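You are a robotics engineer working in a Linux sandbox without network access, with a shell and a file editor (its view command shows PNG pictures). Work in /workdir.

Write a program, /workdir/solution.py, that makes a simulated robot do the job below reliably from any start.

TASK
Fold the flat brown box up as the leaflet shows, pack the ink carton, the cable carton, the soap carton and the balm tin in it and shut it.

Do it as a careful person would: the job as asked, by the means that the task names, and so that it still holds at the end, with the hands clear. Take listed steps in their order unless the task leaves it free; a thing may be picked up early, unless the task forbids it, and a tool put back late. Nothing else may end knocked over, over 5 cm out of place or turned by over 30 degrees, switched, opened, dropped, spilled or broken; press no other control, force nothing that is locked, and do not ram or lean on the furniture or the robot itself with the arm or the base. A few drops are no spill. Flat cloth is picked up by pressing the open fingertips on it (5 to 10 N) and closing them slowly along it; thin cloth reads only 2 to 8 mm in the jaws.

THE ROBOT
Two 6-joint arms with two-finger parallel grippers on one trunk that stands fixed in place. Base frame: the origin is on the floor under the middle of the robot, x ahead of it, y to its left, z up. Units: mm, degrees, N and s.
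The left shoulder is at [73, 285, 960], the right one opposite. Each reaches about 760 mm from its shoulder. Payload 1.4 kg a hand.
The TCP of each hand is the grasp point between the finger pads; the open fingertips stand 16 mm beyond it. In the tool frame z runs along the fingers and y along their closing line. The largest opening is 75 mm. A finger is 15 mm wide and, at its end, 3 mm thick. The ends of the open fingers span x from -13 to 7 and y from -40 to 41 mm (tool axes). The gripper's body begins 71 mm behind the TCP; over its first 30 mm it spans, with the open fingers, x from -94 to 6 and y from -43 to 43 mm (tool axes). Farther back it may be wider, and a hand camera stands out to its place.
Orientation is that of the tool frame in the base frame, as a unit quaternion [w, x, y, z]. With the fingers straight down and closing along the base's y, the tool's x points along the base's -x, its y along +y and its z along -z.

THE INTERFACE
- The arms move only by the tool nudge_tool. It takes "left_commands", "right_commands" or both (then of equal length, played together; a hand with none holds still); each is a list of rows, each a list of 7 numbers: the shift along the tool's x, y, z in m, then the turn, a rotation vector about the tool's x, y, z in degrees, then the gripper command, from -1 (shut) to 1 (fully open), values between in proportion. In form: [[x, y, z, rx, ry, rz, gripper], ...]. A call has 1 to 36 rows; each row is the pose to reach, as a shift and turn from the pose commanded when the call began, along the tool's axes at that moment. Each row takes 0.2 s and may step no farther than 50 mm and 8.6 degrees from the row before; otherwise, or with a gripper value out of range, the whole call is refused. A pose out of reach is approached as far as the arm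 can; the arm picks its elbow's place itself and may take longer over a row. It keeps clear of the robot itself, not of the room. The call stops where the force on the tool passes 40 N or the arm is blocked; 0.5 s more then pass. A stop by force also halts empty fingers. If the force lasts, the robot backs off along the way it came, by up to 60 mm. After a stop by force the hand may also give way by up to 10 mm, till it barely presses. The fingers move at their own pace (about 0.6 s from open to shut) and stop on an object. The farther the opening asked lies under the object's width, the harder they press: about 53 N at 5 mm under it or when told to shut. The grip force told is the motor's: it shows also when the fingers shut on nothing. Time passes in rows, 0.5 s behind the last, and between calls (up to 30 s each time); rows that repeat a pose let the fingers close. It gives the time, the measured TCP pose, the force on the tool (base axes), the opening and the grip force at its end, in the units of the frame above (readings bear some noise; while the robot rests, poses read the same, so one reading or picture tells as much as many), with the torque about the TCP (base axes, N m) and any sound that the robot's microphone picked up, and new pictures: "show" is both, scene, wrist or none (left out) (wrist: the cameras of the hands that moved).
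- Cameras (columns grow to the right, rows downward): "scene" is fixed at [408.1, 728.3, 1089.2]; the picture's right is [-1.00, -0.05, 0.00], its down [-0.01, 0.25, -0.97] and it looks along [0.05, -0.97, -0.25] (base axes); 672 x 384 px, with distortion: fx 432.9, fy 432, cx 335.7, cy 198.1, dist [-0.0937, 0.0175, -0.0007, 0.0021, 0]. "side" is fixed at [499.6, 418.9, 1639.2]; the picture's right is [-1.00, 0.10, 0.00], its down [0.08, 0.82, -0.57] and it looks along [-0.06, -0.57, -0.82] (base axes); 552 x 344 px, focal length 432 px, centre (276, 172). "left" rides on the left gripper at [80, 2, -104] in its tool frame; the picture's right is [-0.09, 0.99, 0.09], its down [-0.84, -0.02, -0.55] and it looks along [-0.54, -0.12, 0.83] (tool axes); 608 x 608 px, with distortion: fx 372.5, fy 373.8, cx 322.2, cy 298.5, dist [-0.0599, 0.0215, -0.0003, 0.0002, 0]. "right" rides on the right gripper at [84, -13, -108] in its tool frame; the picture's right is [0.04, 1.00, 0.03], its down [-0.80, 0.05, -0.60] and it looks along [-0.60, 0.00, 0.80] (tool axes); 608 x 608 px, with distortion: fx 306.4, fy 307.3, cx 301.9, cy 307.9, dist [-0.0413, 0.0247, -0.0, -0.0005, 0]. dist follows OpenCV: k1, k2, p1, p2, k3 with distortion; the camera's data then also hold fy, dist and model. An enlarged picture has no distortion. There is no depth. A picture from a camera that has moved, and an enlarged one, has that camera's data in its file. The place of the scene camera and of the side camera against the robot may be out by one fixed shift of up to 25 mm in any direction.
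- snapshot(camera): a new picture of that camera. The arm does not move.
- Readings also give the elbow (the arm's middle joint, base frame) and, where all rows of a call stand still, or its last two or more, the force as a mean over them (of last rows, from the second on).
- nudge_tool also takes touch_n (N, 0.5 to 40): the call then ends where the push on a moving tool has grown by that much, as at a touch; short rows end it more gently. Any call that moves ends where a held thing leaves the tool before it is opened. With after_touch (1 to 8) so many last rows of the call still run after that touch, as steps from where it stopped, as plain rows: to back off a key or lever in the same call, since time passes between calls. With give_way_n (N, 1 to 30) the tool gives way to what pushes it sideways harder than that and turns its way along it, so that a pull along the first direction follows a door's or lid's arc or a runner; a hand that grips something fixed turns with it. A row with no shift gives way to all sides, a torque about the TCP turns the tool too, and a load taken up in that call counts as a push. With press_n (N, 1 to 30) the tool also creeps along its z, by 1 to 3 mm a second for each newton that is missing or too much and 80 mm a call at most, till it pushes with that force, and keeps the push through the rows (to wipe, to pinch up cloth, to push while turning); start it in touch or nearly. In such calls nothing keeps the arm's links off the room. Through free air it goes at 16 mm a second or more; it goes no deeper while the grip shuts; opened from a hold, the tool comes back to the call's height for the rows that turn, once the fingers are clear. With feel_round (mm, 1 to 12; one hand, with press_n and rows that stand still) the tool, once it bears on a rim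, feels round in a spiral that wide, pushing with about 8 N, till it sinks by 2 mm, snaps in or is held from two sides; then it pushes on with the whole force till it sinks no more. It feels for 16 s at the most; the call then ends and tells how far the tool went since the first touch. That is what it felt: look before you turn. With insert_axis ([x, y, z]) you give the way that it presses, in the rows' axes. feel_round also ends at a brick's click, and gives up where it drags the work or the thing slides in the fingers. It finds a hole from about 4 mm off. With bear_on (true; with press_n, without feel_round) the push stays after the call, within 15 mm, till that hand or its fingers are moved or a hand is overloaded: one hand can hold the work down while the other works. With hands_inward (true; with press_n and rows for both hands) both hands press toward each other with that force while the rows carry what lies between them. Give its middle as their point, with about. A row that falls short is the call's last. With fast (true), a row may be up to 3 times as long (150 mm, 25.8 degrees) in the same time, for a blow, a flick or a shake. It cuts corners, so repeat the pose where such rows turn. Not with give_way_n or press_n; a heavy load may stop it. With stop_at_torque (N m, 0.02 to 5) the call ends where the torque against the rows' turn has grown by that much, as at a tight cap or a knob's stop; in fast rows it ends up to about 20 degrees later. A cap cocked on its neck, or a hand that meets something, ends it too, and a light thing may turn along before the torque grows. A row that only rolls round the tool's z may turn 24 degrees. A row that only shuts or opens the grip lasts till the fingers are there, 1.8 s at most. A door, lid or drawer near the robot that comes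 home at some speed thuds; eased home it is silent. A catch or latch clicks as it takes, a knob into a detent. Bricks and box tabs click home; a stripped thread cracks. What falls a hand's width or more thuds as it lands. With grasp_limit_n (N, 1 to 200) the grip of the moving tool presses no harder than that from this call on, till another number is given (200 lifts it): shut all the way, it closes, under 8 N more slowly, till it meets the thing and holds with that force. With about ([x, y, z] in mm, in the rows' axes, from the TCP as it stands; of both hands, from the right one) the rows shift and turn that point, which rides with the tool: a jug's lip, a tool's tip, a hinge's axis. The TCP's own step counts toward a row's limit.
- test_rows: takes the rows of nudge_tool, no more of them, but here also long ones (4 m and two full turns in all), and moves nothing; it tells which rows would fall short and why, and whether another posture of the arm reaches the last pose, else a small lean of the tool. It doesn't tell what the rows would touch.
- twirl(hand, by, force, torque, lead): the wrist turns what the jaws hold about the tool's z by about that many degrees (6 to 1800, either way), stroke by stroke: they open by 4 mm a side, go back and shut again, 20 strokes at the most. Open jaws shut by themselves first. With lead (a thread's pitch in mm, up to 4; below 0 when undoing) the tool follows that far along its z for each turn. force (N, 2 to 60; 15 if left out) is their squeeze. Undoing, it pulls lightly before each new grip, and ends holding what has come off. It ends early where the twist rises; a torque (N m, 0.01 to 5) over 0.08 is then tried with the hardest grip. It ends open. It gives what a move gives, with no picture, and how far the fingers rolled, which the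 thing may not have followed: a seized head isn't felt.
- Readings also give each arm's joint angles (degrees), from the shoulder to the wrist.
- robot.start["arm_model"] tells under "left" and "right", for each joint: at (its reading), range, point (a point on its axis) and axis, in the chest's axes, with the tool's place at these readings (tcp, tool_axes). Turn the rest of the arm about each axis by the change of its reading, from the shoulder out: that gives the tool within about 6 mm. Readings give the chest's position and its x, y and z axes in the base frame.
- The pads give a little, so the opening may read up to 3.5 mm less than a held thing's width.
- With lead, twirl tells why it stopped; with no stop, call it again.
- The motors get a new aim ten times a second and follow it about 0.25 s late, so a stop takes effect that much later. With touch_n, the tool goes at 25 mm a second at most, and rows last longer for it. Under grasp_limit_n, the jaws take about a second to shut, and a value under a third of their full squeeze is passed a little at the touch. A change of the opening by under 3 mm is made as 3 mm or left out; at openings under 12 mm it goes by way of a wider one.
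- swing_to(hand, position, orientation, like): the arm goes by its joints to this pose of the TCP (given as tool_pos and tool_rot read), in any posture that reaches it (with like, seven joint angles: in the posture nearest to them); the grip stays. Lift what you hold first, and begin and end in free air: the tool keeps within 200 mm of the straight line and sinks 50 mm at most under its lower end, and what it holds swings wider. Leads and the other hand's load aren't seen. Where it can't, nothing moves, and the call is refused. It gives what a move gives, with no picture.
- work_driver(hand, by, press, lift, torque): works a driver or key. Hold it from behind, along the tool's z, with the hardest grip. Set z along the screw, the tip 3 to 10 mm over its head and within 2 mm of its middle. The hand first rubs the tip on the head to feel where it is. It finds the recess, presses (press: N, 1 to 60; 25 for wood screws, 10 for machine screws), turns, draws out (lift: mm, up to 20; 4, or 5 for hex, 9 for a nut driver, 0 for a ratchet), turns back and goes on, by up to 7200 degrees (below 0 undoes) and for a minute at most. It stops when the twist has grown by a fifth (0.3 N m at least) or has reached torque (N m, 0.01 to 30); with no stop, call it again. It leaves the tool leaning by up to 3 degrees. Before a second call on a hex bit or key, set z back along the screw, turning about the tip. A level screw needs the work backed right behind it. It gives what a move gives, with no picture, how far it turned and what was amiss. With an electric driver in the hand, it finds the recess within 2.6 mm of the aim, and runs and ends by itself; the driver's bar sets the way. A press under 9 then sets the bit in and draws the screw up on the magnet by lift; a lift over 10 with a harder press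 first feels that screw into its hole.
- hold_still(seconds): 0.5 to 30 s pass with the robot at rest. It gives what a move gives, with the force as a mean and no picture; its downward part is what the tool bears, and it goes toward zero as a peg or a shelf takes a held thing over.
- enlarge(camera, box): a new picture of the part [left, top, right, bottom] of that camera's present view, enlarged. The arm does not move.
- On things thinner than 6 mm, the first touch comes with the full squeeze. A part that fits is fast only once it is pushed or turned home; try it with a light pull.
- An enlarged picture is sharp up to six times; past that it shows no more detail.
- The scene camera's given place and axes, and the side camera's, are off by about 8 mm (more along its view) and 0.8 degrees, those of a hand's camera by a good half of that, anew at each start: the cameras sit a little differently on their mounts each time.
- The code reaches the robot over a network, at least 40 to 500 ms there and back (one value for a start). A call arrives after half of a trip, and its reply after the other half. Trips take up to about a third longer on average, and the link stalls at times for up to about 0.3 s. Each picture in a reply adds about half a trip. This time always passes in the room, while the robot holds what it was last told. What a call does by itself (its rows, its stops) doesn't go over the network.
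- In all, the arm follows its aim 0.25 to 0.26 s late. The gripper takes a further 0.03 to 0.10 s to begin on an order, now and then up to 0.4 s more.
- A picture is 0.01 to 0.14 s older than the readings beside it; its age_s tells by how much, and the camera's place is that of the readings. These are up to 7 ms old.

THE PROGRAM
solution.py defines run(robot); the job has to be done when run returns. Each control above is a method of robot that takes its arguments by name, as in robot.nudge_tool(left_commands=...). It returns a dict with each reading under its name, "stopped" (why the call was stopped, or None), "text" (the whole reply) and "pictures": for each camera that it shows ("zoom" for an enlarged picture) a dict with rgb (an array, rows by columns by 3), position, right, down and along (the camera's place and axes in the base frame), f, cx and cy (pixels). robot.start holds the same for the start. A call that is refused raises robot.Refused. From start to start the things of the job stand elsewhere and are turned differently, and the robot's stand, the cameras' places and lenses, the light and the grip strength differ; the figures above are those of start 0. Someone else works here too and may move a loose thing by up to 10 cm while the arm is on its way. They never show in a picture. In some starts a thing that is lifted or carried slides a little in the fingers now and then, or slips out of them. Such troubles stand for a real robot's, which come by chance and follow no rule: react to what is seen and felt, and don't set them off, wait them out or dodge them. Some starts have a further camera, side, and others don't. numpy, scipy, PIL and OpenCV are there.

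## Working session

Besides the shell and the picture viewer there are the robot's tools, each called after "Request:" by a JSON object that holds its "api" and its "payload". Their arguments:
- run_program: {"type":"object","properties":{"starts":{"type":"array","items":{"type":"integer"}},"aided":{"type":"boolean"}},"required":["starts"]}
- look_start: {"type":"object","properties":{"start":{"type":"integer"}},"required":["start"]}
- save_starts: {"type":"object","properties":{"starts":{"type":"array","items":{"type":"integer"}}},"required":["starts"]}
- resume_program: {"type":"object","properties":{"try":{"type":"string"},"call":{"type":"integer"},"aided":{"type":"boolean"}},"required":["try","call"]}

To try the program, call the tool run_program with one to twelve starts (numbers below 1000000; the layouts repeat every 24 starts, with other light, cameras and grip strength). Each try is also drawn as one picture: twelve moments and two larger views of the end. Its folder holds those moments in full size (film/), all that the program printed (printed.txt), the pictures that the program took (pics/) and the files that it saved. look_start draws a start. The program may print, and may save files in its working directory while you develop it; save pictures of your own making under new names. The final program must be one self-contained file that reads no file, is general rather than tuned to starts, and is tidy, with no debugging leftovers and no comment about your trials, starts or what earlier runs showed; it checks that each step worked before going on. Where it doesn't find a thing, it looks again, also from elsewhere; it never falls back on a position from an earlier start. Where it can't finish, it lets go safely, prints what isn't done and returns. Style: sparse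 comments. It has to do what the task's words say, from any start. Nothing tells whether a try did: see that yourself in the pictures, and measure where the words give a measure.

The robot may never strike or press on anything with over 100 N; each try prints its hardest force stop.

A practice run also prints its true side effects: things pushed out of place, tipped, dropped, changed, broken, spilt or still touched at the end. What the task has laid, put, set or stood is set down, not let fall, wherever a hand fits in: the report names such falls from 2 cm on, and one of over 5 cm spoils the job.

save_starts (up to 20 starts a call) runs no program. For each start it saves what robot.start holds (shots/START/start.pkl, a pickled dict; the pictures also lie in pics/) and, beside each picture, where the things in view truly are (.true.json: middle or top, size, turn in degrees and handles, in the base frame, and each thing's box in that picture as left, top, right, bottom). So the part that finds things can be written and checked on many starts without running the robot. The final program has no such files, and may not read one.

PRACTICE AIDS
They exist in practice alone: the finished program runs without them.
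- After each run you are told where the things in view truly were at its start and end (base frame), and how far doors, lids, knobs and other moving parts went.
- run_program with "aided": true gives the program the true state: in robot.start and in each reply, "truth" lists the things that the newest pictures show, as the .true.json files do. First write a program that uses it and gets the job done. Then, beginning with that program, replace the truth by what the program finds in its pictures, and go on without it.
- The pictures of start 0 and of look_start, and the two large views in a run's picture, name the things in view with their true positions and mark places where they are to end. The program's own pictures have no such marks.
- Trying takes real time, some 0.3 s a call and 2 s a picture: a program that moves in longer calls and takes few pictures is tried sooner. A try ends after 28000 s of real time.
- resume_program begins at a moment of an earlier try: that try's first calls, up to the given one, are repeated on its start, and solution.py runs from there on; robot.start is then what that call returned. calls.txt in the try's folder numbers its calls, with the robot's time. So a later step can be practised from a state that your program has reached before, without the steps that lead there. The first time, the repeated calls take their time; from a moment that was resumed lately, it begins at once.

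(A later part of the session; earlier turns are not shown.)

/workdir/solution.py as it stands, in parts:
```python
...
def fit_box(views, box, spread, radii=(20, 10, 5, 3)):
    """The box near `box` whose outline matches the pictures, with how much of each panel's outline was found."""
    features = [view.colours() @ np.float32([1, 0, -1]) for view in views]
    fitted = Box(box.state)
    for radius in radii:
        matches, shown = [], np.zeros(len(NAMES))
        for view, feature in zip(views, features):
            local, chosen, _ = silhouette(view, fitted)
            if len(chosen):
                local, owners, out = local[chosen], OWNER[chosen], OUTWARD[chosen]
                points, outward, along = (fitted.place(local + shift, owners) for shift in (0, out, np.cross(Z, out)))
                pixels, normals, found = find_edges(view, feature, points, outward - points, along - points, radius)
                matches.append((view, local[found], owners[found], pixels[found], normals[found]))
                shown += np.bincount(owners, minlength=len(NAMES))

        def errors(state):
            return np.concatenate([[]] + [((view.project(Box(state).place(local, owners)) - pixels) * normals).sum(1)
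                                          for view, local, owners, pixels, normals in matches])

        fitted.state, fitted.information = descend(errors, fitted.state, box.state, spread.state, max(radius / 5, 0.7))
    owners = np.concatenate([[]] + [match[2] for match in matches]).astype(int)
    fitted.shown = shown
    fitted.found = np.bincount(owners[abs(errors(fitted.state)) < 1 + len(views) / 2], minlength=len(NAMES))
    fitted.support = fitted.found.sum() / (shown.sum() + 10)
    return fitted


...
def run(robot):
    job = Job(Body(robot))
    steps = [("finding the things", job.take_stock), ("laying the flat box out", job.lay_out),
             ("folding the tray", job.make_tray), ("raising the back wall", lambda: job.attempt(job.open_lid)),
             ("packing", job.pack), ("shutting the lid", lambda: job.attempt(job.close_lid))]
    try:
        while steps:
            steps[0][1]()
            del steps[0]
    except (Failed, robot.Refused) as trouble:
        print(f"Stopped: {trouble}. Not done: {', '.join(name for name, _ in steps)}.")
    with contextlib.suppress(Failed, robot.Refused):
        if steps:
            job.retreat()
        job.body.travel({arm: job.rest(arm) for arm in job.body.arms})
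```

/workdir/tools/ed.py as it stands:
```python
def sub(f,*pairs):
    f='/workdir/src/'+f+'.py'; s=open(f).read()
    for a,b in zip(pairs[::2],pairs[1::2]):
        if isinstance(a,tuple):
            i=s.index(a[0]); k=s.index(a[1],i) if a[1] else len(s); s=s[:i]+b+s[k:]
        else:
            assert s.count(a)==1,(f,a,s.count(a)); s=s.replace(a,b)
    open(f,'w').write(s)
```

```bash
cd /workdir && python - <<'E'
import sys; sys.path.insert(0,'tools')
from ed import sub
sub('c_see', "    fitted.shown = shown\n", "")
sub('e_pack', "    except (Failed, robot.Refused) as trouble:", "    except Exception as trouble:")
E
cat src/[a-e]_*.py > solution.py && python -m py_compile solution.py && tail -n 20 solution.py && mkdir -p old/src_ctx13 && cp src/[a-e]_*.py old/src_ctx13/
```

```text
            raise Missed("the lid does not stay shut")


def run(robot):
    job = Job(Body(robot))
    steps = [("finding the things", job.take_stock), ("laying the flat box out", job.lay_out),
             ("folding the tray", job.make_tray), ("raising the back wall", lambda: job.attempt(job.open_lid)),
             ("packing", job.pack), ("shutting the lid", lambda: job.attempt(job.close_lid))]
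    try:
        while steps:
            steps[0][1]()
            del steps[0]
    except Exception as trouble:
        print(f"Stopped: {trouble}. Not done: {', '.join(name for name, _ in steps)}.")
    with contextlib.suppress(Failed, robot.Refused):
        if steps:
            job.retreat()
        job.body.travel({arm: job.rest(arm) for arm in job.body.arms})
```

Request:
{"api": "run_program", "payload": {"starts": [20,21,22,23,79,81,84,87,88,89]}}

```text
start 20: the program ran to its end; ended at 959 s after 376 calls; force stops 0; side effects: none; picture: runs/078_start20/film.png
truly, at the start (base frame, mm): flat brown box middle [446.0, 67.0, 740.0], turned -85.0 degrees; ink carton middle [307.0, 290.0, 748.0], turned 109.0 degrees; flat brown box inside top [447.0, 68.0, 742.0], turned -85.0 degrees; cable carton middle [506.0, 302.0, 748.0], turned 48.0 degrees; soap carton middle [435.0, -141.0, 748.0], turned 166.0 degrees; balm tin middle [533.0, -144.0, 747.0], turned 170.0 degrees; flat brown box left front ear middle [343.0, 180.0, 740.0], turned to -0.0 degrees (shut 90.0, open 0.0); flat brown box left side middle [435.0, 189.0, 740.0], turned to 0.0 degrees (shut 90.0, open 0.0); flat brown box front wall middle [354.0, 59.0, 740.0], turned to -0.0 degrees (shut 90.0, open 0.0); flat brown box wall top middle [326.0, 57.0, 740.0], turned to -0.0 degrees (shut 90.0, open 0.0); flat brown box inner wall middle [298.0, 54.0, 740.0], turned to -0.0 degrees (shut 90.0, open 0.0); flat brown box left back ear middle [526.0, 197.0, 740.0], turned to 0.0 degrees (shut 90.0, open 0.0); flat brown box back wall middle [537.0, 76.0, 740.0], turned to -0.0 degrees (shut 90.0, open 0.0); flat brown box right front ear middle [365.0, -62.0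, 740.0], turned to -0.0 degrees (shut 90.0, open 0.0); flat brown box left lid wing middle [616.0, 194.0, 740.0], turned to 0.0 degrees (shut 90.0, open 0.0); flat brown box right side middle [457.0, -54.0, 740.0], turned to 0.0 degrees (shut 90.0, open 0.0)
truly, at the end (base frame, mm): flat brown box middle [369.0, 25.0, 740.0], turned -88.0 degrees; ink carton middle [374.0, -11.0, 751.0], turned 92.0 degrees; flat brown box inside top [370.0, 25.0, 742.0], turned -88.0 degrees; cable carton middle [375.0, 65.0, 751.0], turned 90.0 degrees; soap carton middle [376.0, -10.0, 769.0], turned -87.0 degrees; balm tin middle [378.0, 65.0, 768.0], turned 173.0 degrees; flat brown box left side middle [366.0, 122.0, 765.0], turned to 89.4 degrees (shut 90.0, open 0.0); flat brown box left lid wing middle [370.0, 115.0, 770.0], turned to 98.8 degrees (shut 90.0, open 0.0); flat brown box left front ear middle [303.0, 91.0, 766.0], turned to 89.6 degrees (shut 90.0, open 0.0); flat brown box right side middle [372.0, -71.0, 765.0], turned to 89.4 degrees (shut 90.0, open 0.0); flat brown box right lid wing middle [375.0, -66.0, 770.0], turned to 90.5 degrees (shut 90.0, open 0.0); flat brown box right front ear middle [307.0, -44.0, 766.0], turned to 89.6 degrees (shut 90.0, open 0.0); flat brown box left back ear middle [430.0, 96.0, 765.0], turned to 89.5 degrees (shut 90.0, open 0.0); flat brown box wall top middle [305.0, 23.0, 790.0], turned to 88.2 degrees (shut 90.0, open 0.0); flat brown box front wall middle [302.0, 23.0, 765.0], turned to 89.4 degrees (shut 90.0, open 0.0); flat brown box lid flap middle [313.0, 24.0, 767.0], turned to 87.1 degrees (shut 90.0, open 0.0)
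truly, parts that move: flat brown box left front ear turns from 90 (shut) to 0 (open) degrees: -0 at the start, -72 to 150.8 on the way, 89.6 at the end; flat brown box left side turns from 90 (shut) to 0 (open) degrees: 0 at the start, 0 to 159 on the way, 89.4 at the end; flat brown box front wall turns from 90 (shut) to 0 (open) degrees: -0 at the start, -0 to 90.6 on the way, 89.4 at the end; flat brown box wall top turns from 90 (shut) to 0 (open) degrees: -0 at the start, -0 to 98 on the way, 88.2 at the end; flat brown box inner wall turns from 90 (shut) to 0 (open) degrees: -0 at the start, -0 to 109 on the way, 91 at the end; flat brown box left back ear turns from 90 (shut) to 0 (open) degrees: 0 at the start, -71.9 to 148.6 on the way, 89.5 at the end; flat brown box back wall turns from 90 (shut) to 0 (open) degrees: -0 at the start, -1 to 90.5 on the way, 88.4 at the end; flat brown box right front ear turns from 90 (shut) to 0 (open) degrees: -0 at the start, -70.3 to 150.5 on the way, 89.6 at the end

start 21: the program ran to its end; ended at 1211 s after 441 calls; force stops 0; side effects: none; picture: runs/078_start21/film.png
truly, at the start (base frame, mm): flat brown box middle [461.0, -126.0, 740.0], turned -84.0 degrees; ink carton middle [620.0, 80.0, 748.0], turned -127.0 degrees; flat brown box inside top [463.0, -126.0, 742.0], turned -84.0 degrees; cable carton middle [595.0, -312.0, 747.0], turned 75.0 degrees; soap carton middle [488.0, -294.0, 749.0], turned -68.0 degrees; balm tin middle [398.0, 117.0, 748.0], turned -6.0 degrees; flat brown box right front ear middle [381.0, -256.0, 740.0], turned to 0.0 degrees (shut 90.0, open 0.0); flat brown box right side middle [473.0, -248.0, 740.0], turned to -0.0 degrees (shut 90.0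, open 0.0); flat brown box inner wall middle [314.0, -141.0, 740.0], turned to -0.0 degrees (shut 90.0, open 0.0); wheel tyre middle [662.0, 516.0, 751.0], turned -52.0 degrees; flat brown box wall top middle [342.0, -138.0, 740.0], turned to -0.0 degrees (shut 90.0, open 0.0)
truly, at the end (base frame, mm): flat brown box middle [374.0, -2.0, 740.0], turned -89.0 degrees; ink carton middle [380.0, 39.0, 751.0], turned -89.0 degrees; flat brown box inside top [375.0, -2.0, 742.0], turned -89.0 degrees; cable carton middle [386.0, -41.0, 750.0], turned 91.0 degrees; soap carton middle [386.0, 34.0, 768.0], turned -89.0 degrees; balm tin middle [388.0, -37.0, 767.0], turned 42.0 degrees; flat brown box right side middle [376.0, -99.0, 766.0], turned to 89.5 degrees (shut 90.0, open 0.0); flat brown box right lid wing middle [380.0, -93.0, 772.0], turned to 91.5 degrees (shut 90.0, open 0.0); flat brown box left side middle [371.0, 95.0, 766.0], turned to 89.5 degrees (shut 90.0, open 0.0); flat brown box right front ear middle [312.0, -71.0, 766.0], turned to 89.6 degrees (shut 90.0, open 0.0); flat brown box left lid wing middle [375.0, 87.0, 773.0], turned to 99.4 degrees (shut 90.0, open 0.0); flat brown box left front ear middle [308.0, 64.0, 766.0], turned to 89.6 degrees (shut 90.0, open 0.0); flat brown box right back ear middle [439.0, -69.0, 766.0], turned to 89.4 degrees (shut 90.0, open 0.0); flat brown box left back ear middle [435.0, 68.0, 766.0], turned to 89.4 degrees (shut 90.0, open 0.0); flat brown box wall top middle [310.0, -4.0, 791.0], turned to 88.6 degrees (shut 90.0, open 0.0); flat brown box lid flap middle [318.0, -3.0, 771.0], turned to 87.5 degrees (shut 90.0, open 0.0)
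truly, parts that move: flat brown box right front ear turns from 90 (shut) to 0 (open) degrees: 0 at the start, -69.8 to 152.9 on the way, 89.6 at the end; flat brown box right side turns from 90 (shut) to 0 (open) degrees: -0 at the start, -0 to 158.3 on the way, 89.5 at the end; flat brown box inner wall turns from 90 (shut) to 0 (open) degrees: -0 at the start, -0 to 106.3 on the way, 90.5 at the end; flat brown box wall top turns from 90 (shut) to 0 (open) degrees: -0 at the start, -0 to 98.2 on the way, 88.6 at the end; flat brown box front wall turns from 90 (shut) to 0 (open) degrees: -0 at the start, -0 to 90.5 on the way, 89.4 at the end; flat brown box right back ear turns from 90 (shut) to 0 (open) degrees: 0 at the start, -69.8 to 149.5 on the way, 89.4 at the end; flat brown box back wall turns from 90 (shut) to 0 (open) degrees: 0 at the start, -1 to 90.5 on the way, 87.4 at the end; flat brown box right lid wing turns from 90 (shut) to 0 (open) degrees: 0 at the start, 0 to 172 on the way, 91.5 at the end

start 22: the program ran to its end; ended at 1017 s after 398 calls; force stops 0; side effects: none; picture: runs/078_start22/film.png
truly, at the start (base frame, mm): flat brown box middle [434.0, -31.0, 733.0], turned -109.0 degrees; ink carton middle [617.0, 190.0, 741.0], turned -15.0 degrees; flat brown box inside top [436.0, -32.0, 735.0], turned -109.0 degrees; cable carton middle [327.0, 181.0, 740.0], turned -171.0 degrees; soap carton middle [430.0, -248.0, 741.0], turned -120.0 degrees; balm tin middle [563.0, -245.0, 741.0], turned -67.0 degrees; hub cover middle [516.0, 298.0, 745.0], turned 37.0 degrees; wheel tyre middle [583.0, 689.0, 744.0], turned -95.0 degrees; ball bearing middle [685.0, 557.0, 737.0], turned -35.0 degrees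; ball bearing middle [722.0, 461.0, 737.0], turned -82.0 degrees; dust cap middle [652.0, 282.0, 738.0], turned 43.0 degrees; axle sleeve middle [723.0, 386.0, 769.0], turned -45.0 degrees
truly, at the end (base frame, mm): flat brown box middle [365.0, -4.0, 733.0], turned -87.0 degrees; ink carton middle [370.0, 36.0, 744.0], turned -88.0 degrees; flat brown box inside top [367.0, -4.0, 735.0], turned -87.0 degrees; cable carton middle [369.0, -38.0, 743.0], turned -88.0 degrees; soap carton middle [371.0, 33.0, 761.0], turned -90.0 degrees; balm tin middle [377.0, -43.0, 761.0], turned -109.0 degrees; flat brown box right side middle [369.0, -100.0, 759.0], turned to 89.7 degrees (shut 90.0, open 0.0); flat brown box left side middle [361.0, 93.0, 759.0], turned to 89.7 degrees (shut 90.0, open 0.0); flat brown box right lid wing middle [374.0, -96.0, 762.0], turned to 89.6 degrees (shut 90.0, open 0.0); hub cover middle [516.0, 298.0, 745.0], turned 37.0 degrees; flat brown box right front ear middle [305.0, -74.0, 759.0], turned to 89.6 degrees (shut 90.0, open 0.0); flat brown box left lid wing middle [366.0, 86.0, 762.0], turned to 97.8 degrees (shut 90.0, open 0.0); flat brown box left front ear middle [299.0, 61.0, 759.0], turned to 89.6 degrees (shut 90.0, open 0.0); flat brown box left back ear middle [425.0, 68.0, 759.0], turned to 89.4 degrees (shut 90.0, open 0.0); flat brown box right back ear middle [432.0, -69.0, 759.0], turned to 89.4 degrees (shut 90.0, open 0.0); flat brown box wall top middle [302.0, -7.0, 784.0], turned to 87.7 degrees (shut 90.0, open 0.0)
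truly, parts that move: flat brown box right back ear turns from 90 (shut) to 0 (open) degrees: 0 at the start, -69.9 to 150.8 on the way, 89.4 at the end; flat brown box right side turns from 90 (shut) to 0 (open) degrees: 0 at the start, 0 to 158.3 on the way, 89.7 at the end; flat brown box left front ear turns from 90 (shut) to 0 (open) degrees: -0 at the start, -68.5 to 149.1 on the way, 89.6 at the end; flat brown box right lid wing turns from 90 (shut) to 0 (open) degrees: 0 at the start, -0.1 to 172 on the way, 89.6 at the end; flat brown box right front ear turns from 90 (shut) to 0 (open) degrees: -0 at the start, -69.9 to 149.6 on the way, 89.6 at the end; flat brown box left side turns from 90 (shut) to 0 (open) degrees: 0 at the start, 0 to 157.9 on the way, 89.7 at the end; flat brown box back wall turns from 90 (shut) to 0 (open) degrees: -0 at the start, -1 to 90.5 on the way, 87.6 at the end; flat brown box left back ear turns from 90 (shut) to 0 (open) degrees: 0 at the start, -68.5 to 148.5 on the way, 89.4 at the end

start 23: the program ran to its end; ended at 1139 s after 466 calls; force stops 0; side effects: none; picture: runs/078_start23/film.png
truly, at the start (base frame, mm): flat brown box middle [458.0, -116.0, 748.0], turned 76.0 degrees; ink carton middle [521.0, 103.0, 755.0], turned -93.0 degrees; flat brown box inside top [456.0, -116.0, 749.0], turned 76.0 degrees; cable carton middle [362.0, 99.0, 754.0], turned -103.0 degrees; soap carton middle [231.0, -330.0, 755.0], turned -1.0 degrees; balm tin middle [431.0, -336.0, 755.0], turned 130.0 degrees; flat brown box left back ear middle [339.0, -211.0, 748.0], turned to -0.0 degrees (shut 90.0, open 0.0); flat brown box left side middle [428.0, -234.0, 748.0], turned to -0.0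 degrees (shut 90.0, open 0.0); flat brown box left lid wing middle [255.0, -178.0, 748.0], turned to 0.0 degrees (shut 90.0, open 0.0); flat brown box back wall middle [369.0, -93.0, 748.0], turned to -0.1 degrees (shut 90.0, open 0.0); flat brown box left front ear middle [517.0, -257.0, 748.0], turned to -0.0 degrees (shut 90.0, open 0.0); flat brown box lid middle [285.0, -72.0, 748.0], turned to 0.1 degrees (shut 90.0, open 0.0); flat brown box front wall middle [547.0, -139.0, 748.0], turned to -0.1 degrees (shut 90.0, open 0.0); flat brown box lid flap middle [206.0, -51.0, 748.0], turned to -0.0 degrees (shut 90.0, open 0.0); flat brown box wall top middle [574.0, -146.0, 748.0], turned to 0.0 degrees (shut 90.0, open 0.0); hub cover middle [518.0, 221.0, 759.0], turned 143.0 degrees
truly, at the end (base frame, mm): flat brown box middle [366.0, 0.0, 748.0], turned -88.0 degrees; flat brown box inside top [368.0, 0.0, 749.0], turned -88.0 degrees; cable carton middle [379.0, -36.0, 757.0], turned -88.0 degrees; soap carton middle [389.0, 42.0, 776.0], turned 94.0 degrees; balm tin middle [381.0, -39.0, 774.0], turned 148.0 degrees; flat brown box right side middle [369.0, -97.0, 773.0], turned to 89.8 degrees (shut 90.0, open 0.0); flat brown box right lid wing middle [374.0, -91.0, 777.0], turned to 92.6 degrees (shut 90.0, open 0.0); flat brown box left side middle [363.0, 96.0, 773.0], turned to 89.5 degrees (shut 90.0, open 0.0); flat brown box left lid wing middle [368.0, 90.0, 777.0], turned to 94.5 degrees (shut 90.0, open 0.0); flat brown box right front ear middle [305.0, -70.0, 773.0], turned to 89.6 degrees (shut 90.0, open 0.0); flat brown box left front ear middle [301.0, 65.0, 773.0], turned to 89.6 degrees (shut 90.0, open 0.0); hub cover middle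 [537.0, 248.0, 759.0], turned 159.0 degrees; flat brown box right back ear middle [432.0, -67.0, 773.0], turned to 89.4 degrees (shut 90.0, open 0.0); flat brown box left back ear middle [427.0, 70.0, 773.0], turned to 89.4 degrees (shut 90.0, open 0.0); flat brown box wall top middle [303.0, -2.0, 798.0], turned to 89.6 degrees (shut 90.0, open 0.0); flat brown box front wall middle [299.0, -3.0, 773.0], turned to 89.4 degrees (shut 90.0, open 0.0)
truly, parts that move: flat brown box left back ear turns from 90 (shut) to 0 (open) degrees: -0 at the start, -72 to 150.2 on the way, 89.4 at the end; flat brown box left side turns from 90 (shut) to 0 (open) degrees: -0 at the start, -0 to 159 on the way, 89.5 at the end; flat brown box left lid wing turns from 90 (shut) to 0 (open) degrees: 0 at the start, 0 to 163.7 on the way, 94.5 at the end; flat brown box back wall turns from 90 (shut) to 0 (open) degrees: -0.1 at the start, -0.9 to 90 on the way, 87.6 at the end; flat brown box left front ear turns from 90 (shut) to 0 (open) degrees: -0 at the start, -72.1 to 147.9 on the way, 89.6 at the end; flat brown box lid turns from 90 (shut) to 0 (open) degrees: 0.1 at the start, -0.1 to 94 on the way, 94 at the end; flat brown box front wall turns from 90 (shut) to 0 (open) degrees: -0.1 at the start, -0.1 to 90.5 on the way, 89.4 at the end; flat brown box lid flap turns from 90 (shut) to 0 (open) degrees: -0 at the start, -0 to 111.1 on the way, 85.7 at the end

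start 79: the program ran to its end; ended at 917 s after 382 calls; force stops 0; side effects: none; picture: runs/078_start79/film.png
truly, at the start (base frame, mm): flat brown box middle [395.0, -65.0, 737.0], turned -97.0 degrees; ink carton middle [460.0, 186.0, 746.0], turned 25.0 degrees; flat brown box inside top [396.0, -66.0, 739.0], turned -97.0 degrees; cable carton middle [295.0, 220.0, 745.0], turned -5.0 degrees; soap carton middle [381.0, -241.0, 747.0], turned -144.0 degrees; balm tin middle [483.0, -290.0, 745.0], turned -115.0 degrees; flat brown box left front ear middle [318.0, 67.0, 737.0], turned to -0.0 degrees (shut 90.0, open 0.0); flat brown box left side middle [410.0, 55.0, 737.0], turned to 0.0 degrees (shut 90.0, open 0.0); flat brown box wall top middle [276.0, -50.0, 737.0], turned to -0.0 degrees (shut 90.0, open 0.0); flat brown box front wall middle [304.0, -54.0, 737.0], turned to -0.0 degrees (shut 90.0, open 0.0); flat brown box inner wall middle [248.0, -47.0, 737.0], turned to -0.0 degrees (shut 90.0, open 0.0); flat brown box right front ear middle [288.0, -174.0, 737.0], turned to 0.0 degrees (shut 90.0, open 0.0); flat brown box left back ear middle [500.0, 44.0, 737.0], turned to 0.0 degrees (shut 90.0, open 0.0); flat brown box right side middle [380.0, -186.0, 737.0], turned to -0.0 degrees (shut 90.0, open 0.0); flat brown box right back ear middle [470.0, -197.0, 737.0], turned to 0.0 degrees (shut 90.0, open 0.0); flat brown box back wall middle [486.0, -77.0, 737.0], turned to -0.0 degrees (shut 90.0, open 0.0)
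truly, at the end (base frame, mm): flat brown box middle [375.0, -13.0, 737.0], turned -87.0 degrees; ink carton middle [381.0, -46.0, 749.0], turned 93.0 degrees; flat brown box inside top [377.0, -13.0, 739.0], turned -87.0 degrees; cable carton middle [378.0, 28.0, 748.0], turned 93.0 degrees; soap carton middle [385.0, -51.0, 768.0], turned -88.0 degrees; balm tin middle [388.0, 24.0, 766.0], turned -115.0 degrees; flat brown box right side middle [380.0, -110.0, 762.0], turned to 89.5 degrees (shut 90.0, open 0.0); flat brown box right lid wing middle [384.0, -105.0, 767.0], turned to 90.5 degrees (shut 90.0, open 0.0); flat brown box right front ear middle [315.0, -84.0, 763.0], turned to 89.6 degrees (shut 90.0, open 0.0); flat brown box left side middle [370.0, 83.0, 762.0], turned to 89.5 degrees (shut 90.0, open 0.0); flat brown box left lid wing middle [375.0, 76.0, 768.0], turned to 98.1 degrees (shut 90.0, open 0.0); flat brown box left front ear middle [308.0, 51.0, 763.0], turned to 89.6 degrees (shut 90.0, open 0.0); flat brown box right back ear middle [442.0, -79.0, 763.0], turned to 89.4 degrees (shut 90.0, open 0.0); flat brown box wall top middle [312.0, -16.0, 787.0], turned to 88.1 degrees (shut 90.0, open 0.0); flat brown box front wall middle [308.0, -17.0, 762.0], turned to 89.4 degrees (shut 90.0, open 0.0); flat brown box left back ear middle [435.0, 59.0, 763.0], turned to 89.4 degrees (shut 90.0, open 0.0)
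truly, parts that move: flat brown box left front ear turns from 90 (shut) to 0 (open) degrees: -0 at the start, -68.8 to 152.5 on the way, 89.6 at the end; flat brown box left side turns from 90 (shut) to 0 (open) degrees: 0 at the start, 0 to 158 on the way, 89.5 at the end; flat brown box wall top turns from 90 (shut) to 0 (open) degrees: -0 at the start, -0 to 98.1 on the way, 88.1 at the end; flat brown box front wall turns from 90 (shut) to 0 (open) degrees: -0 at the start, -0 to 90.5 on the way, 89.4 at the end; flat brown box inner wall turns from 90 (shut) to 0 (open) degrees: -0 at the start, -0 to 107.6 on the way, 91 at the end; flat brown box right front ear turns from 90 (shut) to 0 (open) degrees: 0 at the start, -69.2 to 146.2 on the way, 89.6 at the end; flat brown box left back ear turns from 90 (shut) to 0 (open) degrees: 0 at the start, -68.7 to 147.6 on the way, 89.4 at the end; flat brown box right side turns from 90 (shut) to 0 (open) degrees: -0 at the start, -0 to 158.1 on the way, 89.5 at the end

start 81: the program ran to its end; ended at 912 s after 387 calls; force stops 0; side effects: none; picture: runs/078_start81/film.png
truly, at the start (base frame, mm): flat brown box middle [404.0, -78.0, 739.0], turned -69.0 degrees; ink carton middle [531.0, 103.0, 749.0], turned 58.0 degrees; flat brown box inside top [405.0, -77.0, 740.0], turned -69.0 degrees; cable carton middle [382.0, -295.0, 746.0], turned 19.0 degrees; soap carton middle [349.0, 178.0, 746.0], turned -115.0 degrees; balm tin middle [476.0, -278.0, 746.0], turned 149.0 degrees; flat brown box right front ear middle [361.0, -224.0, 739.0], turned to -0.0 degrees (shut 90.0, open 0.0); flat brown box left front ear middle [274.0, 3.0, 739.0], turned to -0.0 degrees (shut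 90.0, open 0.0); flat brown box left side middle [360.0, 36.0, 739.0], turned to 0.0 degrees (shut 90.0, open 0.0); flat brown box right side middle [448.0, -191.0, 739.0], turned to 0.0 degrees (shut 90.0, open 0.0); flat brown box wall top middle [292.0, -121.0, 739.0], turned to -0.0 degrees (shut 90.0, open 0.0); flat brown box inner wall middle [266.0, -131.0, 739.0], turned to -0.0 degrees (shut 90.0, open 0.0); flat brown box front wall middle [318.0, -111.0, 739.0], turned to -0.0 degrees (shut 90.0, open 0.0); flat brown box left back ear middle [445.0, 69.0, 739.0], turned to 0.0 degrees (shut 90.0, open 0.0); flat brown box right back ear middle [533.0, -158.0, 739.0], turned to 0.0 degrees (shut 90.0, open 0.0); flat brown box back wall middle [489.0, -45.0, 739.0], turned to -0.0 degrees (shut 90.0, open 0.0)
truly, at the end (base frame, mm): flat brown box middle [368.0, -8.0, 739.0], turned -90.0 degrees; ink carton middle [373.0, 29.0, 749.0], turned 91.0 degrees; flat brown box inside top [370.0, -8.0, 740.0], turned -90.0 degrees; cable carton middle [377.0, -47.0, 749.0], turned 90.0 degrees; soap carton middle [377.0, 31.0, 767.0], turned -91.0 degrees; balm tin middle [379.0, -47.0, 766.0], turned 144.0 degrees; flat brown box right side middle [369.0, -105.0, 764.0], turned to 89.3 degrees (shut 90.0, open 0.0); flat brown box right lid wing middle [373.0, -100.0, 769.0], turned to 90.4 degrees (shut 90.0, open 0.0); flat brown box right front ear middle [305.0, -76.0, 764.0], turned to 89.6 degrees (shut 90.0, open 0.0); flat brown box left side middle [368.0, 88.0, 764.0], turned to 89.3 degrees (shut 90.0, open 0.0); flat brown box left lid wing middle [372.0, 82.0, 770.0], turned to 96.7 degrees (shut 90.0, open 0.0); flat brown box left front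 ear middle [305.0, 59.0, 764.0], turned to 89.6 degrees (shut 90.0, open 0.0); hub cover middle [541.0, 234.0, 750.0], turned 36.0 degrees; flat brown box right back ear middle [432.0, -77.0, 764.0], turned to 89.4 degrees (shut 90.0, open 0.0); flat brown box wall top middle [305.0, -9.0, 789.0], turned to 88.2 degrees (shut 90.0, open 0.0); flat brown box left back ear middle [431.0, 61.0, 764.0], turned to 89.4 degrees (shut 90.0, open 0.0)
truly, parts that move: flat brown box right front ear turns from 90 (shut) to 0 (open) degrees: -0 at the start, -70.8 to 150.8 on the way, 89.6 at the end; flat brown box left front ear turns from 90 (shut) to 0 (open) degrees: -0 at the start, -69.7 to 147.7 on the way, 89.6 at the end; flat brown box left side turns from 90 (shut) to 0 (open) degrees: 0 at the start, 0 to 158.3 on the way, 89.3 at the end; flat brown box right side turns from 90 (shut) to 0 (open) degrees: 0 at the start, 0 to 158.6 on the way, 89.3 at the end; flat brown box wall top turns from 90 (shut) to 0 (open) degrees: -0 at the start, -0 to 98.2 on the way, 88.2 at the end; flat brown box inner wall turns from 90 (shut) to 0 (open) degrees: -0 at the start, -0 to 108.6 on the way, 91 at the end; flat brown box front wall turns from 90 (shut) to 0 (open) degrees: -0 at the start, -0 to 90.5 on the way, 89.4 at the end; flat brown box left back ear turns from 90 (shut) to 0 (open) degrees: 0 at the start, -69.6 to 144.7 on the way, 89.4 at the end

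start 84: the program ran to its end; ended at 1075 s after 416 calls; force stops 0; side effects: none; picture: runs/078_start84/film.png
truly, at the start (base frame, mm): flat brown box middle [376.0, -98.0, 749.0], turned -75.0 degrees; ink carton middle [371.0, 131.0, 757.0], turned -107.0 degrees; flat brown box inside top [378.0, -97.0, 751.0], turned -75.0 degrees; cable carton middle [563.0, 121.0, 757.0], turned -118.0 degrees; soap carton middle [462.0, -346.0, 756.0], turned 163.0 degrees; balm tin middle [247.0, -316.0, 756.0], turned -102.0 degrees; flat brown box right front ear middle [319.0, -239.0, 749.0], turned to -0.0 degrees (shut 90.0, open 0.0); flat brown box right side middle [409.0, -215.0, 749.0], turned to 0.0 degrees (shut 90.0, open 0.0); flat brown box wall top middle [260.0, -129.0, 749.0], turned to -0.0 degrees (shut 90.0, open 0.0); flat brown box inner wall middle [234.0, -137.0, 749.0], turned to -0.0 degrees (shut 90.0, open 0.0); flat brown box front wall middle [288.0, -122.0, 749.0], turned to -0.0 degrees (shut 90.0, open 0.0); flat brown box right back ear middle [496.0, -191.0, 749.0], turned to 0.0 degrees (shut 90.0, open 0.0); flat brown box back wall middle [465.0, -73.0, 749.0], turned to -0.0 degrees (shut 90.0, open 0.0); flat brown box left front ear middle [255.0, -5.0, 749.0], turned to -0.0 degrees (shut 90.0, open 0.0); wheel tyre middle [561.0, 561.0, 760.0], turned -78.0 degrees; flat brown box left side middle [344.0, 20.0, 749.0], turned to 0.0 degrees (shut 90.0, open 0.0)
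truly, at the end (base frame, mm): flat brown box middle [382.0, -6.0, 749.0], turned -90.0 degrees; ink carton middle [390.0, -41.0, 760.0], turned -90.0 degrees; flat brown box inside top [383.0, -6.0, 751.0], turned -90.0 degrees; cable carton middle [397.0, 37.0, 760.0], turned -90.0 degrees; soap carton middle [382.0, -40.0, 779.0], turned 88.0 degrees; balm tin middle [393.0, 32.0, 778.0], turned -53.0 degrees; flat brown box right side middle [382.0, -102.0, 774.0], turned to 89.7 degrees (shut 90.0, open 0.0); flat brown box left side middle [382.0, 91.0, 774.0], turned to 89.7 degrees (shut 90.0, open 0.0); flat brown box right lid wing middle [387.0, -97.0, 778.0], turned to 92.1 degrees (shut 90.0, open 0.0); flat brown box left lid wing middle [386.0, 83.0, 778.0], turned to 98.5 degrees (shut 90.0, open 0.0); flat brown box right front ear middle [318.0, -73.0, 774.0], turned to 89.6 degrees (shut 90.0, open 0.0); flat brown box left front ear middle [318.0, 61.0, 774.0], turned to 89.6 degrees (shut 90.0, open 0.0); flat brown box left back ear middle [445.0, 63.0, 774.0], turned to 89.4 degrees (shut 90.0, open 0.0); flat brown box right back ear middle [445.0, -74.0, 774.0], turned to 89.4 degrees (shut 90.0, open 0.0); flat brown box wall top middle [318.0, -6.0, 799.0], turned to 89.1 degrees (shut 90.0, open 0.0); flat brown box front wall middle [315.0, -6.0, 774.0], turned to 89.4 degrees (shut 90.0, open 0.0)
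truly, parts that move: flat brown box right front ear turns from 90 (shut) to 0 (open) degrees: -0 at the start, -68.2 to 148.4 on the way, 89.6 at the end; flat brown box right side turns from 90 (shut) to 0 (open) degrees: 0 at the start, 0 to 157.9 on the way, 89.7 at the end; flat brown box wall top turns from 90 (shut) to 0 (open) degrees: -0 at the start, -0 to 97.8 on the way, 89.1 at the end; flat brown box inner wall turns from 90 (shut) to 0 (open) degrees: -0 at the start, -0 to 109 on the way, 90.1 at the end; flat brown box front wall turns from 90 (shut) to 0 (open) degrees: -0 at the start, -0 to 90.5 on the way, 89.4 at the end; flat brown box right back ear turns from 90 (shut) to 0 (open) degrees: 0 at the start, -68.2 to 147.4 on the way, 89.4 at the end; flat brown box back wall turns from 90 (shut) to 0 (open) degrees: -0 at the start, -0.9 to 90.5 on the way, 87.6 at the end; flat brown box left front ear turns from 90 (shut) to 0 (open) degrees: -0 at the start, -56.3 to 148.7 on the way, 89.6 at the end

start 87: the program ran to its end; ended at 908 s after 361 calls; force stops 0; side effects: none; picture: runs/078_start87/film.png
truly, at the start (base frame, mm): flat brown box middle [429.0, 49.0, 738.0], turned -71.0 degrees; ink carton middle [334.0, 302.0, 745.0], turned -6.0 degrees; flat brown box inside top [431.0, 50.0, 739.0], turned -71.0 degrees; cable carton middle [343.0, -185.0, 744.0], turned 88.0 degrees; soap carton middle [412.0, 269.0, 745.0], turned 170.0 degrees; balm tin middle [543.0, -167.0, 746.0], turned -129.0 degrees; flat brown box left side middle [390.0, 164.0, 738.0], turned to 0.0 degrees (shut 90.0, open 0.0); flat brown box left front ear middle [302.0, 134.0, 738.0], turned to -0.0 degrees (shut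 90.0, open 0.0); flat brown box left back ear middle [476.0, 194.0, 738.0], turned to 0.0 degrees (shut 90.0, open 0.0); flat brown box front wall middle [343.0, 19.0, 738.0], turned to -0.0 degrees (shut 90.0, open 0.0); flat brown box wall top middle [316.0, 10.0, 738.0], turned to -0.0 degrees (shut 90.0, open 0.0); flat brown box inner wall middle [289.0, 1.0, 738.0], turned to -0.0 degrees (shut 90.0, open 0.0); flat brown box back wall middle [516.0, 79.0, 738.0], turned to -0.0 degrees (shut 90.0, open 0.0); flat brown box left lid wing middle [565.0, 213.0, 738.0], turned to 0.0 degrees (shut 90.0, open 0.0); flat brown box lid middle [598.0, 107.0, 738.0], turned to -0.0 degrees (shut 90.0, open 0.0); flat brown box right side middle [469.0, -66.0, 738.0], turned to 0.0 degrees (shut 90.0, open 0.0)
truly, at the end (base frame, mm): flat brown box middle [375.0, 24.0, 738.0], turned -88.0 degrees; ink carton middle [377.0, 64.0, 748.0], turned -88.0 degrees; flat brown box inside top [377.0, 24.0, 739.0], turned -88.0 degrees; cable carton middle [384.0, -15.0, 747.0], turned 92.0 degrees; soap carton middle [381.0, 65.0, 765.0], turned 91.0 degrees; balm tin middle [388.0, -14.0, 765.0], turned -155.0 degrees; flat brown box left side middle [371.0, 121.0, 763.0], turned to 89.7 degrees (shut 90.0, open 0.0); flat brown box left lid wing middle [376.0, 114.0, 767.0], turned to 98.4 degrees (shut 90.0, open 0.0); flat brown box left front ear middle [309.0, 89.0, 763.0], turned to 89.6 degrees (shut 90.0, open 0.0); flat brown box right side middle [379.0, -72.0, 763.0], turned to 89.7 degrees (shut 90.0, open 0.0); flat brown box right lid wing middle [384.0, -67.0, 766.0], turned to 92.2 degrees (shut 90.0, open 0.0); flat brown box right front ear middle [315.0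, -46.0, 763.0], turned to 89.6 degrees (shut 90.0, open 0.0); flat brown box left back ear middle [436.0, 95.0, 763.0], turned to 89.4 degrees (shut 90.0, open 0.0); hub cover middle [566.0, 348.0, 749.0], turned 123.0 degrees; flat brown box wall top middle [312.0, 21.0, 788.0], turned to 88.9 degrees (shut 90.0, open 0.0); flat brown box front wall middle [308.0, 21.0, 763.0], turned to 89.4 degrees (shut 90.0, open 0.0)
truly, parts that move: flat brown box left side turns from 90 (shut) to 0 (open) degrees: 0 at the start, 0 to 158.8 on the way, 89.7 at the end; flat brown box left front ear turns from 90 (shut) to 0 (open) degrees: -0 at the start, -71.4 to 152.8 on the way, 89.6 at the end; flat brown box left back ear turns from 90 (shut) to 0 (open) degrees: 0 at the start, -71.3 to 149.5 on the way, 89.4 at the end; flat brown box front wall turns from 90 (shut) to 0 (open) degrees: -0 at the start, -0 to 90.5 on the way, 89.4 at the end; flat brown box wall top turns from 90 (shut) to 0 (open) degrees: -0 at the start, -0 to 98.3 on the way, 88.9 at the end; flat brown box inner wall turns from 90 (shut) to 0 (open) degrees: -0 at the start, -0 to 109.4 on the way, 90.3 at the end; flat brown box back wall turns from 90 (shut) to 0 (open) degrees: -0 at the start, -0.9 to 90.5 on the way, 87.6 at the end; flat brown box left lid wing turns from 90 (shut) to 0 (open) degrees: 0 at the start, 0 to 164.1 on the way, 98.4 at the end

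start 88: the program ran to its end; ended at 952 s after 375 calls; force stops 0; side effects: none; picture: runs/078_start88/film.png
truly, at the start (base frame, mm): flat brown box middle [422.0, -74.0, 732.0], turned -57.0 degrees; ink carton middle [418.0, 176.0, 739.0], turned -123.0 degrees; flat brown box inside top [424.0, -73.0, 733.0], turned -57.0 degrees; cable carton middle [579.0, 131.0, 742.0], turned -77.0 degrees; soap carton middle [314.0, -301.0, 740.0], turned -18.0 degrees; balm tin middle [596.0, -280.0, 739.0], turned 155.0 degrees; flat brown box inner wall middle [299.0, -155.0, 732.0], turned to 0.0 degrees (shut 90.0, open 0.0); flat brown box wall top middle [322.0, -140.0, 732.0], turned to 0.0 degrees (shut 90.0, open 0.0); flat brown box front wall middle [346.0, -125.0, 732.0], turned to 0.0 degrees (shut 90.0, open 0.0); flat brown box right front ear middle [412.0, -227.0, 732.0], turned to -0.0 degrees (shut 90.0, open 0.0); flat brown box left front ear middle [278.0, -23.0, 732.0], turned to 0.0 degrees (shut 90.0, open 0.0); flat brown box right side middle [489.0, -176.0, 732.0], turned to -0.0 degrees (shut 90.0, open 0.0); flat brown box left side middle [356.0, 27.0, 732.0], turned to 0.0 degrees (shut 90.0, open 0.0); flat brown box back wall middle [499.0, -24.0, 732.0], turned to 0.0 degrees (shut 90.0, open 0.0); flat brown box right back ear middle [565.0, -126.0, 732.0], turned to 0.0 degrees (shut 90.0, open 0.0); flat brown box left back ear middle [432.0, 77.0, 732.0], turned to 0.0 degrees (shut 90.0, open 0.0)
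truly, at the end (base frame, mm): flat brown box middle [376.0, -4.0, 732.0], turned -87.0 degrees; ink carton middle [385.0, -41.0, 742.0], turned -86.0 degrees; flat brown box inside top [378.0, -4.0, 733.0], turned -87.0 degrees; cable carton middle [388.0, 36.0, 742.0], turned -87.0 degrees; soap carton middle [387.0, -42.0, 762.0], turned -89.0 degrees; balm tin middle [386.0, 34.0, 760.0], turned 154.0 degrees; flat brown box right side middle [381.0, -100.0, 757.0], turned to 89.6 degrees (shut 90.0, open 0.0); flat brown box right lid wing middle [385.0, -95.0, 761.0], turned to 92.2 degrees (shut 90.0, open 0.0); flat brown box right front ear middle [316.0, -74.0, 757.0], turned to 89.6 degrees (shut 90.0, open 0.0); flat brown box left side middle [371.0, 93.0, 757.0], turned to 89.6 degrees (shut 90.0, open 0.0); flat brown box left lid wing middle [376.0, 86.0, 761.0], turned to 96.2 degrees (shut 90.0, open 0.0); flat brown box left front ear middle [309.0, 61.0, 757.0], turned to 89.6 degrees (shut 90.0, open 0.0); flat brown box right back ear middle [443.0, -69.0, 757.0], turned to 89.4 degrees (shut 90.0, open 0.0); flat brown box wall top middle [312.0, -7.0, 782.0], turned to 88.7 degrees (shut 90.0, open 0.0); flat brown box left back ear middle [436.0, 68.0, 757.0], turned to 89.4 degrees (shut 90.0, open 0.0); flat brown box front wall middle [309.0, -7.0, 757.0], turned to 89.4 degrees (shut 90.0, open 0.0)
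truly, parts that move: flat brown box inner wall turns from 90 (shut) to 0 (open) degrees: 0 at the start, 0 to 102.8 on the way, 90.4 at the end; flat brown box wall top turns from 90 (shut) to 0 (open) degrees: 0 at the start, 0 to 98.3 on the way, 88.7 at the end; flat brown box front wall turns from 90 (shut) to 0 (open) degrees: 0 at the start, 0 to 90.6 on the way, 89.4 at the end; flat brown box right front ear turns from 90 (shut) to 0 (open) degrees: -0 at the start, -71.7 to 148.3 on the way, 89.6 at the end; flat brown box left front ear turns from 90 (shut) to 0 (open) degrees: 0 at the start, -69.1 to 147.9 on the way, 89.6 at the end; flat brown box right side turns from 90 (shut) to 0 (open) degrees: -0 at the start, -0 to 158.9 on the way, 89.6 at the end; flat brown box left side turns from 90 (shut) to 0 (open) degrees: 0 at the start, 0 to 158.1 on the way, 89.6 at the end; flat brown box back wall turns from 90 (shut) to 0 (open) degrees: 0 at the start, -0.9 to 90.5 on the way, 87.6 at the end

start 89: the program ran to its end; ended at 1025 s after 380 calls; force stops 0; side effects: none; picture: runs/078_start89/film.png
truly, at the start (base frame, mm): flat brown box middle [435.0, 22.0, 750.0], turned -70.0 degrees; ink carton middle [602.0, -121.0, 758.0], turned 66.0 degrees; flat brown box inside top [436.0, 23.0, 752.0], turned -70.0 degrees; cable carton middle [353.0, 266.0, 758.0], turned 174.0 degrees; soap carton middle [376.0, -192.0, 758.0], turned -109.0 degrees; balm tin middle [445.0, 296.0, 758.0], turned -83.0 degrees; flat brown box left front ear middle [307.0, 105.0, 750.0], turned to -0.0 degrees (shut 90.0, open 0.0); flat brown box left side middle [393.0, 137.0, 750.0], turned to 0.0 degrees (shut 90.0, open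 0.0); flat brown box front wall middle [349.0, -9.0, 750.0], turned to -0.0 degrees (shut 90.0, open 0.0); flat brown box wall top middle [322.0, -19.0, 750.0], turned to -0.0 degrees (shut 90.0, open 0.0); flat brown box inner wall middle [296.0, -28.0, 750.0], turned to -0.0 degrees (shut 90.0, open 0.0); flat brown box left back ear middle [479.0, 168.0, 750.0], turned to 0.0 degrees (shut 90.0, open 0.0); flat brown box back wall middle [521.0, 54.0, 750.0], turned to -0.0 degrees (shut 90.0, open 0.0); flat brown box left lid wing middle [568.0, 188.0, 750.0], turned to 0.0 degrees (shut 90.0, open 0.0); flat brown box right front ear middle [389.0, -123.0, 750.0], turned to -0.0 degrees (shut 90.0, open 0.0); flat brown box right side middle [476.0, -92.0, 750.0], turned to 0.0 degrees (shut 90.0, open 0.0)
truly, at the end (base frame, mm): flat brown box middle [362.0, 15.0, 750.0], turned -89.0 degrees; ink carton middle [367.0, -24.0, 761.0], turned 91.0 degrees; flat brown box inside top [364.0, 15.0, 752.0], turned -89.0 degrees; cable carton middle [369.0, 56.0, 761.0], turned -89.0 degrees; balm tin middle [370.0, 54.0, 780.0], turned -82.0 degrees; flat brown box left side middle [360.0, 112.0, 776.0], turned to 89.4 degrees (shut 90.0, open 0.0); flat brown box left lid wing middle [364.0, 105.0, 780.0], turned to 95.6 degrees (shut 90.0, open 0.0); flat brown box left front ear middle [297.0, 81.0, 776.0], turned to 89.6 degrees (shut 90.0, open 0.0); flat brown box right side middle [364.0, -82.0, 776.0], turned to 89.4 degrees (shut 90.0, open 0.0); flat brown box right lid wing middle [367.0, -77.0, 780.0], turned to 90.6 degrees (shut 90.0, open 0.0); flat brown box right front ear middle [300.0, -54.0, 776.0], turned to 89.6 degrees (shut 90.0, open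 0.0); flat brown box left back ear middle [424.0, 85.0, 776.0], turned to 89.5 degrees (shut 90.0, open 0.0); flat brown box wall top middle [299.0, 14.0, 801.0], turned to 88.2 degrees (shut 90.0, open 0.0); flat brown box front wall middle [295.0, 14.0, 776.0], turned to 89.4 degrees (shut 90.0, open 0.0); flat brown box inner wall middle [303.0, 14.0, 776.0], turned to 91.0 degrees (shut 90.0, open 0.0); flat brown box lid flap middle [306.0, 14.0, 776.0], turned to 87.6 degrees (shut 90.0, open 0.0)
truly, parts that move: flat brown box left front ear turns from 90 (shut) to 0 (open) degrees: -0 at the start, -71.1 to 146.9 on the way, 89.6 at the end; flat brown box left side turns from 90 (shut) to 0 (open) degrees: 0 at the start, 0 to 158.7 on the way, 89.4 at the end; flat brown box front wall turns from 90 (shut) to 0 (open) degrees: -0 at the start, -0 to 90.5 on the way, 89.4 at the end; flat brown box wall top turns from 90 (shut) to 0 (open) degrees: -0 at the start, -0 to 98 on the way, 88.2 at the end; flat brown box inner wall turns from 90 (shut) to 0 (open) degrees: -0 at the start, -0 to 109.8 on the way, 91 at the end; flat brown box left back ear turns from 90 (shut) to 0 (open) degrees: 0 at the start, -71 to 148.1 on the way, 89.5 at the end; flat brown box back wall turns from 90 (shut) to 0 (open) degrees: -0 at the start, -1 to 90.5 on the way, 89.1 at the end; flat brown box left lid wing turns from 90 (shut) to 0 (open) degrees: 0 at the start, 0 to 163.3 on the way, 95.6 at the end
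```

```bash
cd /workdir; for s in 20 21 22 23 79 81 84 87 88 89; do echo "$s: $(cat runs/078_start$s/printed.txt | wc -c) $(ls runs/078_start$s/film | tr '\n' ' ' | cut -c1-200)"; done; ls runs/078_start23; ls runs/078_start23/pics | tail -20; head -5 runs/078_start23/calls.txt; cat tools/mont.py
```

```text
20: 0 00_0s.png 01_35s.png 02_80s.png 03_117s.png 04_174s.png 05_224s.png 06_320s.png 07_397s.png 08_552s.png 09_760s.png 10_849s.png 11_959s.png 
21: 0 00_0s.png 01_38s.png 02_92s.png 03_131s.png 04_190s.png 05_271s.png 06_429s.png 07_599s.png 08_787s.png 09_920s.png 10_1076s.png 11_1211s.png 
22: 0 00_0s.png 01_37s.png 02_91s.png 03_118s.png 04_168s.png 05_235s.png 06_329s.png 07_465s.png 08_661s.png 09_773s.png 10_904s.png 11_1017s.png 
23: 0 00_0s.png 01_34s.png 02_87s.png 03_127s.png 04_179s.png 05_252s.png 06_400s.png 07_559s.png 08_737s.png 09_867s.png 10_1015s.png 11_1139s.png 
79: 0 00_0s.png 01_32s.png 02_82s.png 03_107s.png 04_145s.png 05_216s.png 06_277s.png 07_399s.png 08_496s.png 09_610s.png 10_844s.png 11_917s.png 
81: 0 00_0s.png 01_54s.png 02_78s.png 03_116s.png 04_167s.png 05_212s.png 06_305s.png 07_379s.png 08_529s.png 09_731s.png 10_811s.png 11_912s.png 
84: 0 00_0s.png 01_39s.png 02_93s.png 03_121s.png 04_176s.png 05_259s.png 06_363s.png 07_505s.png 08_700s.png 09_818s.png 10_957s.png 11_1075s.png 
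87: 0 00_0s.png 01_34s.png 02_75s.png 03_112s.png 04_155s.png 05_222s.png 06_277s.png 07_402s.png 08_504s.png 09_695s.png 10_815s.png 11_908s.png 
88: 0 00_0s.png 01_35s.png 02_76s.png 03_117s.png 04_169s.png 05_217s.png 06_309s.png 07_395s.png 08_555s.png 09_764s.png 10_853s.png 11_952s.png 
89: 0 00_0s.png 01_39s.png 02_82s.png 03_122s.png 04_173s.png 05_229s.png 06_326s.png 07_411s.png 08_570s.png 09_787s.png 10_878s.png 11_1025s.png 
calls.txt
film
film.png
pics
printed.txt
solution.py
404_right.json
404_right.png
407_right.json
407_right.png
409_right.json
409_right.png
416_right.json
416_right.png
419_left.json
419_left.png
420_right.json
420_right.png
459_left.json
459_left.png
460_right.json
460_right.png
521_left.json
521_left.png
522_right.json
522_right.png
1 2.2 s nudge_tool
2 2.4 s snapshot
3 2.6 s snapshot
4 4.6 s nudge_tool
5 4.8 s snapshot
import sys
from PIL import Image, ImageDraw
# usage: mont.py out cols width files...
out=sys.argv[1]; cols=int(sys.argv[2]); w=int(sys.argv[3]); fs=sys.argv[4:]
ims=[]
for f in fs:
    im=Image.open(f).convert('RGB'); im=im.resize((w,int(im.height*w/im.width)),Image.LANCZOS)
    ImageDraw.Draw(im).text((3,3),'/'.join(f.replace('/pics','').split('/')[-2:]),fill=(255,255,0)); ims.append(im)
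rows=[ims[i:i+cols] for i in range(0,len(ims),cols)]
H=sum(max(i.height for i in r) for r in rows)
M=Image.new('RGB',(cols*w,H)); y=0
for r in rows:
    for k,i in enumerate(r): M.paste(i,(k*w,y))
    y+=max(i.height for i in r)
M.save(out)
```

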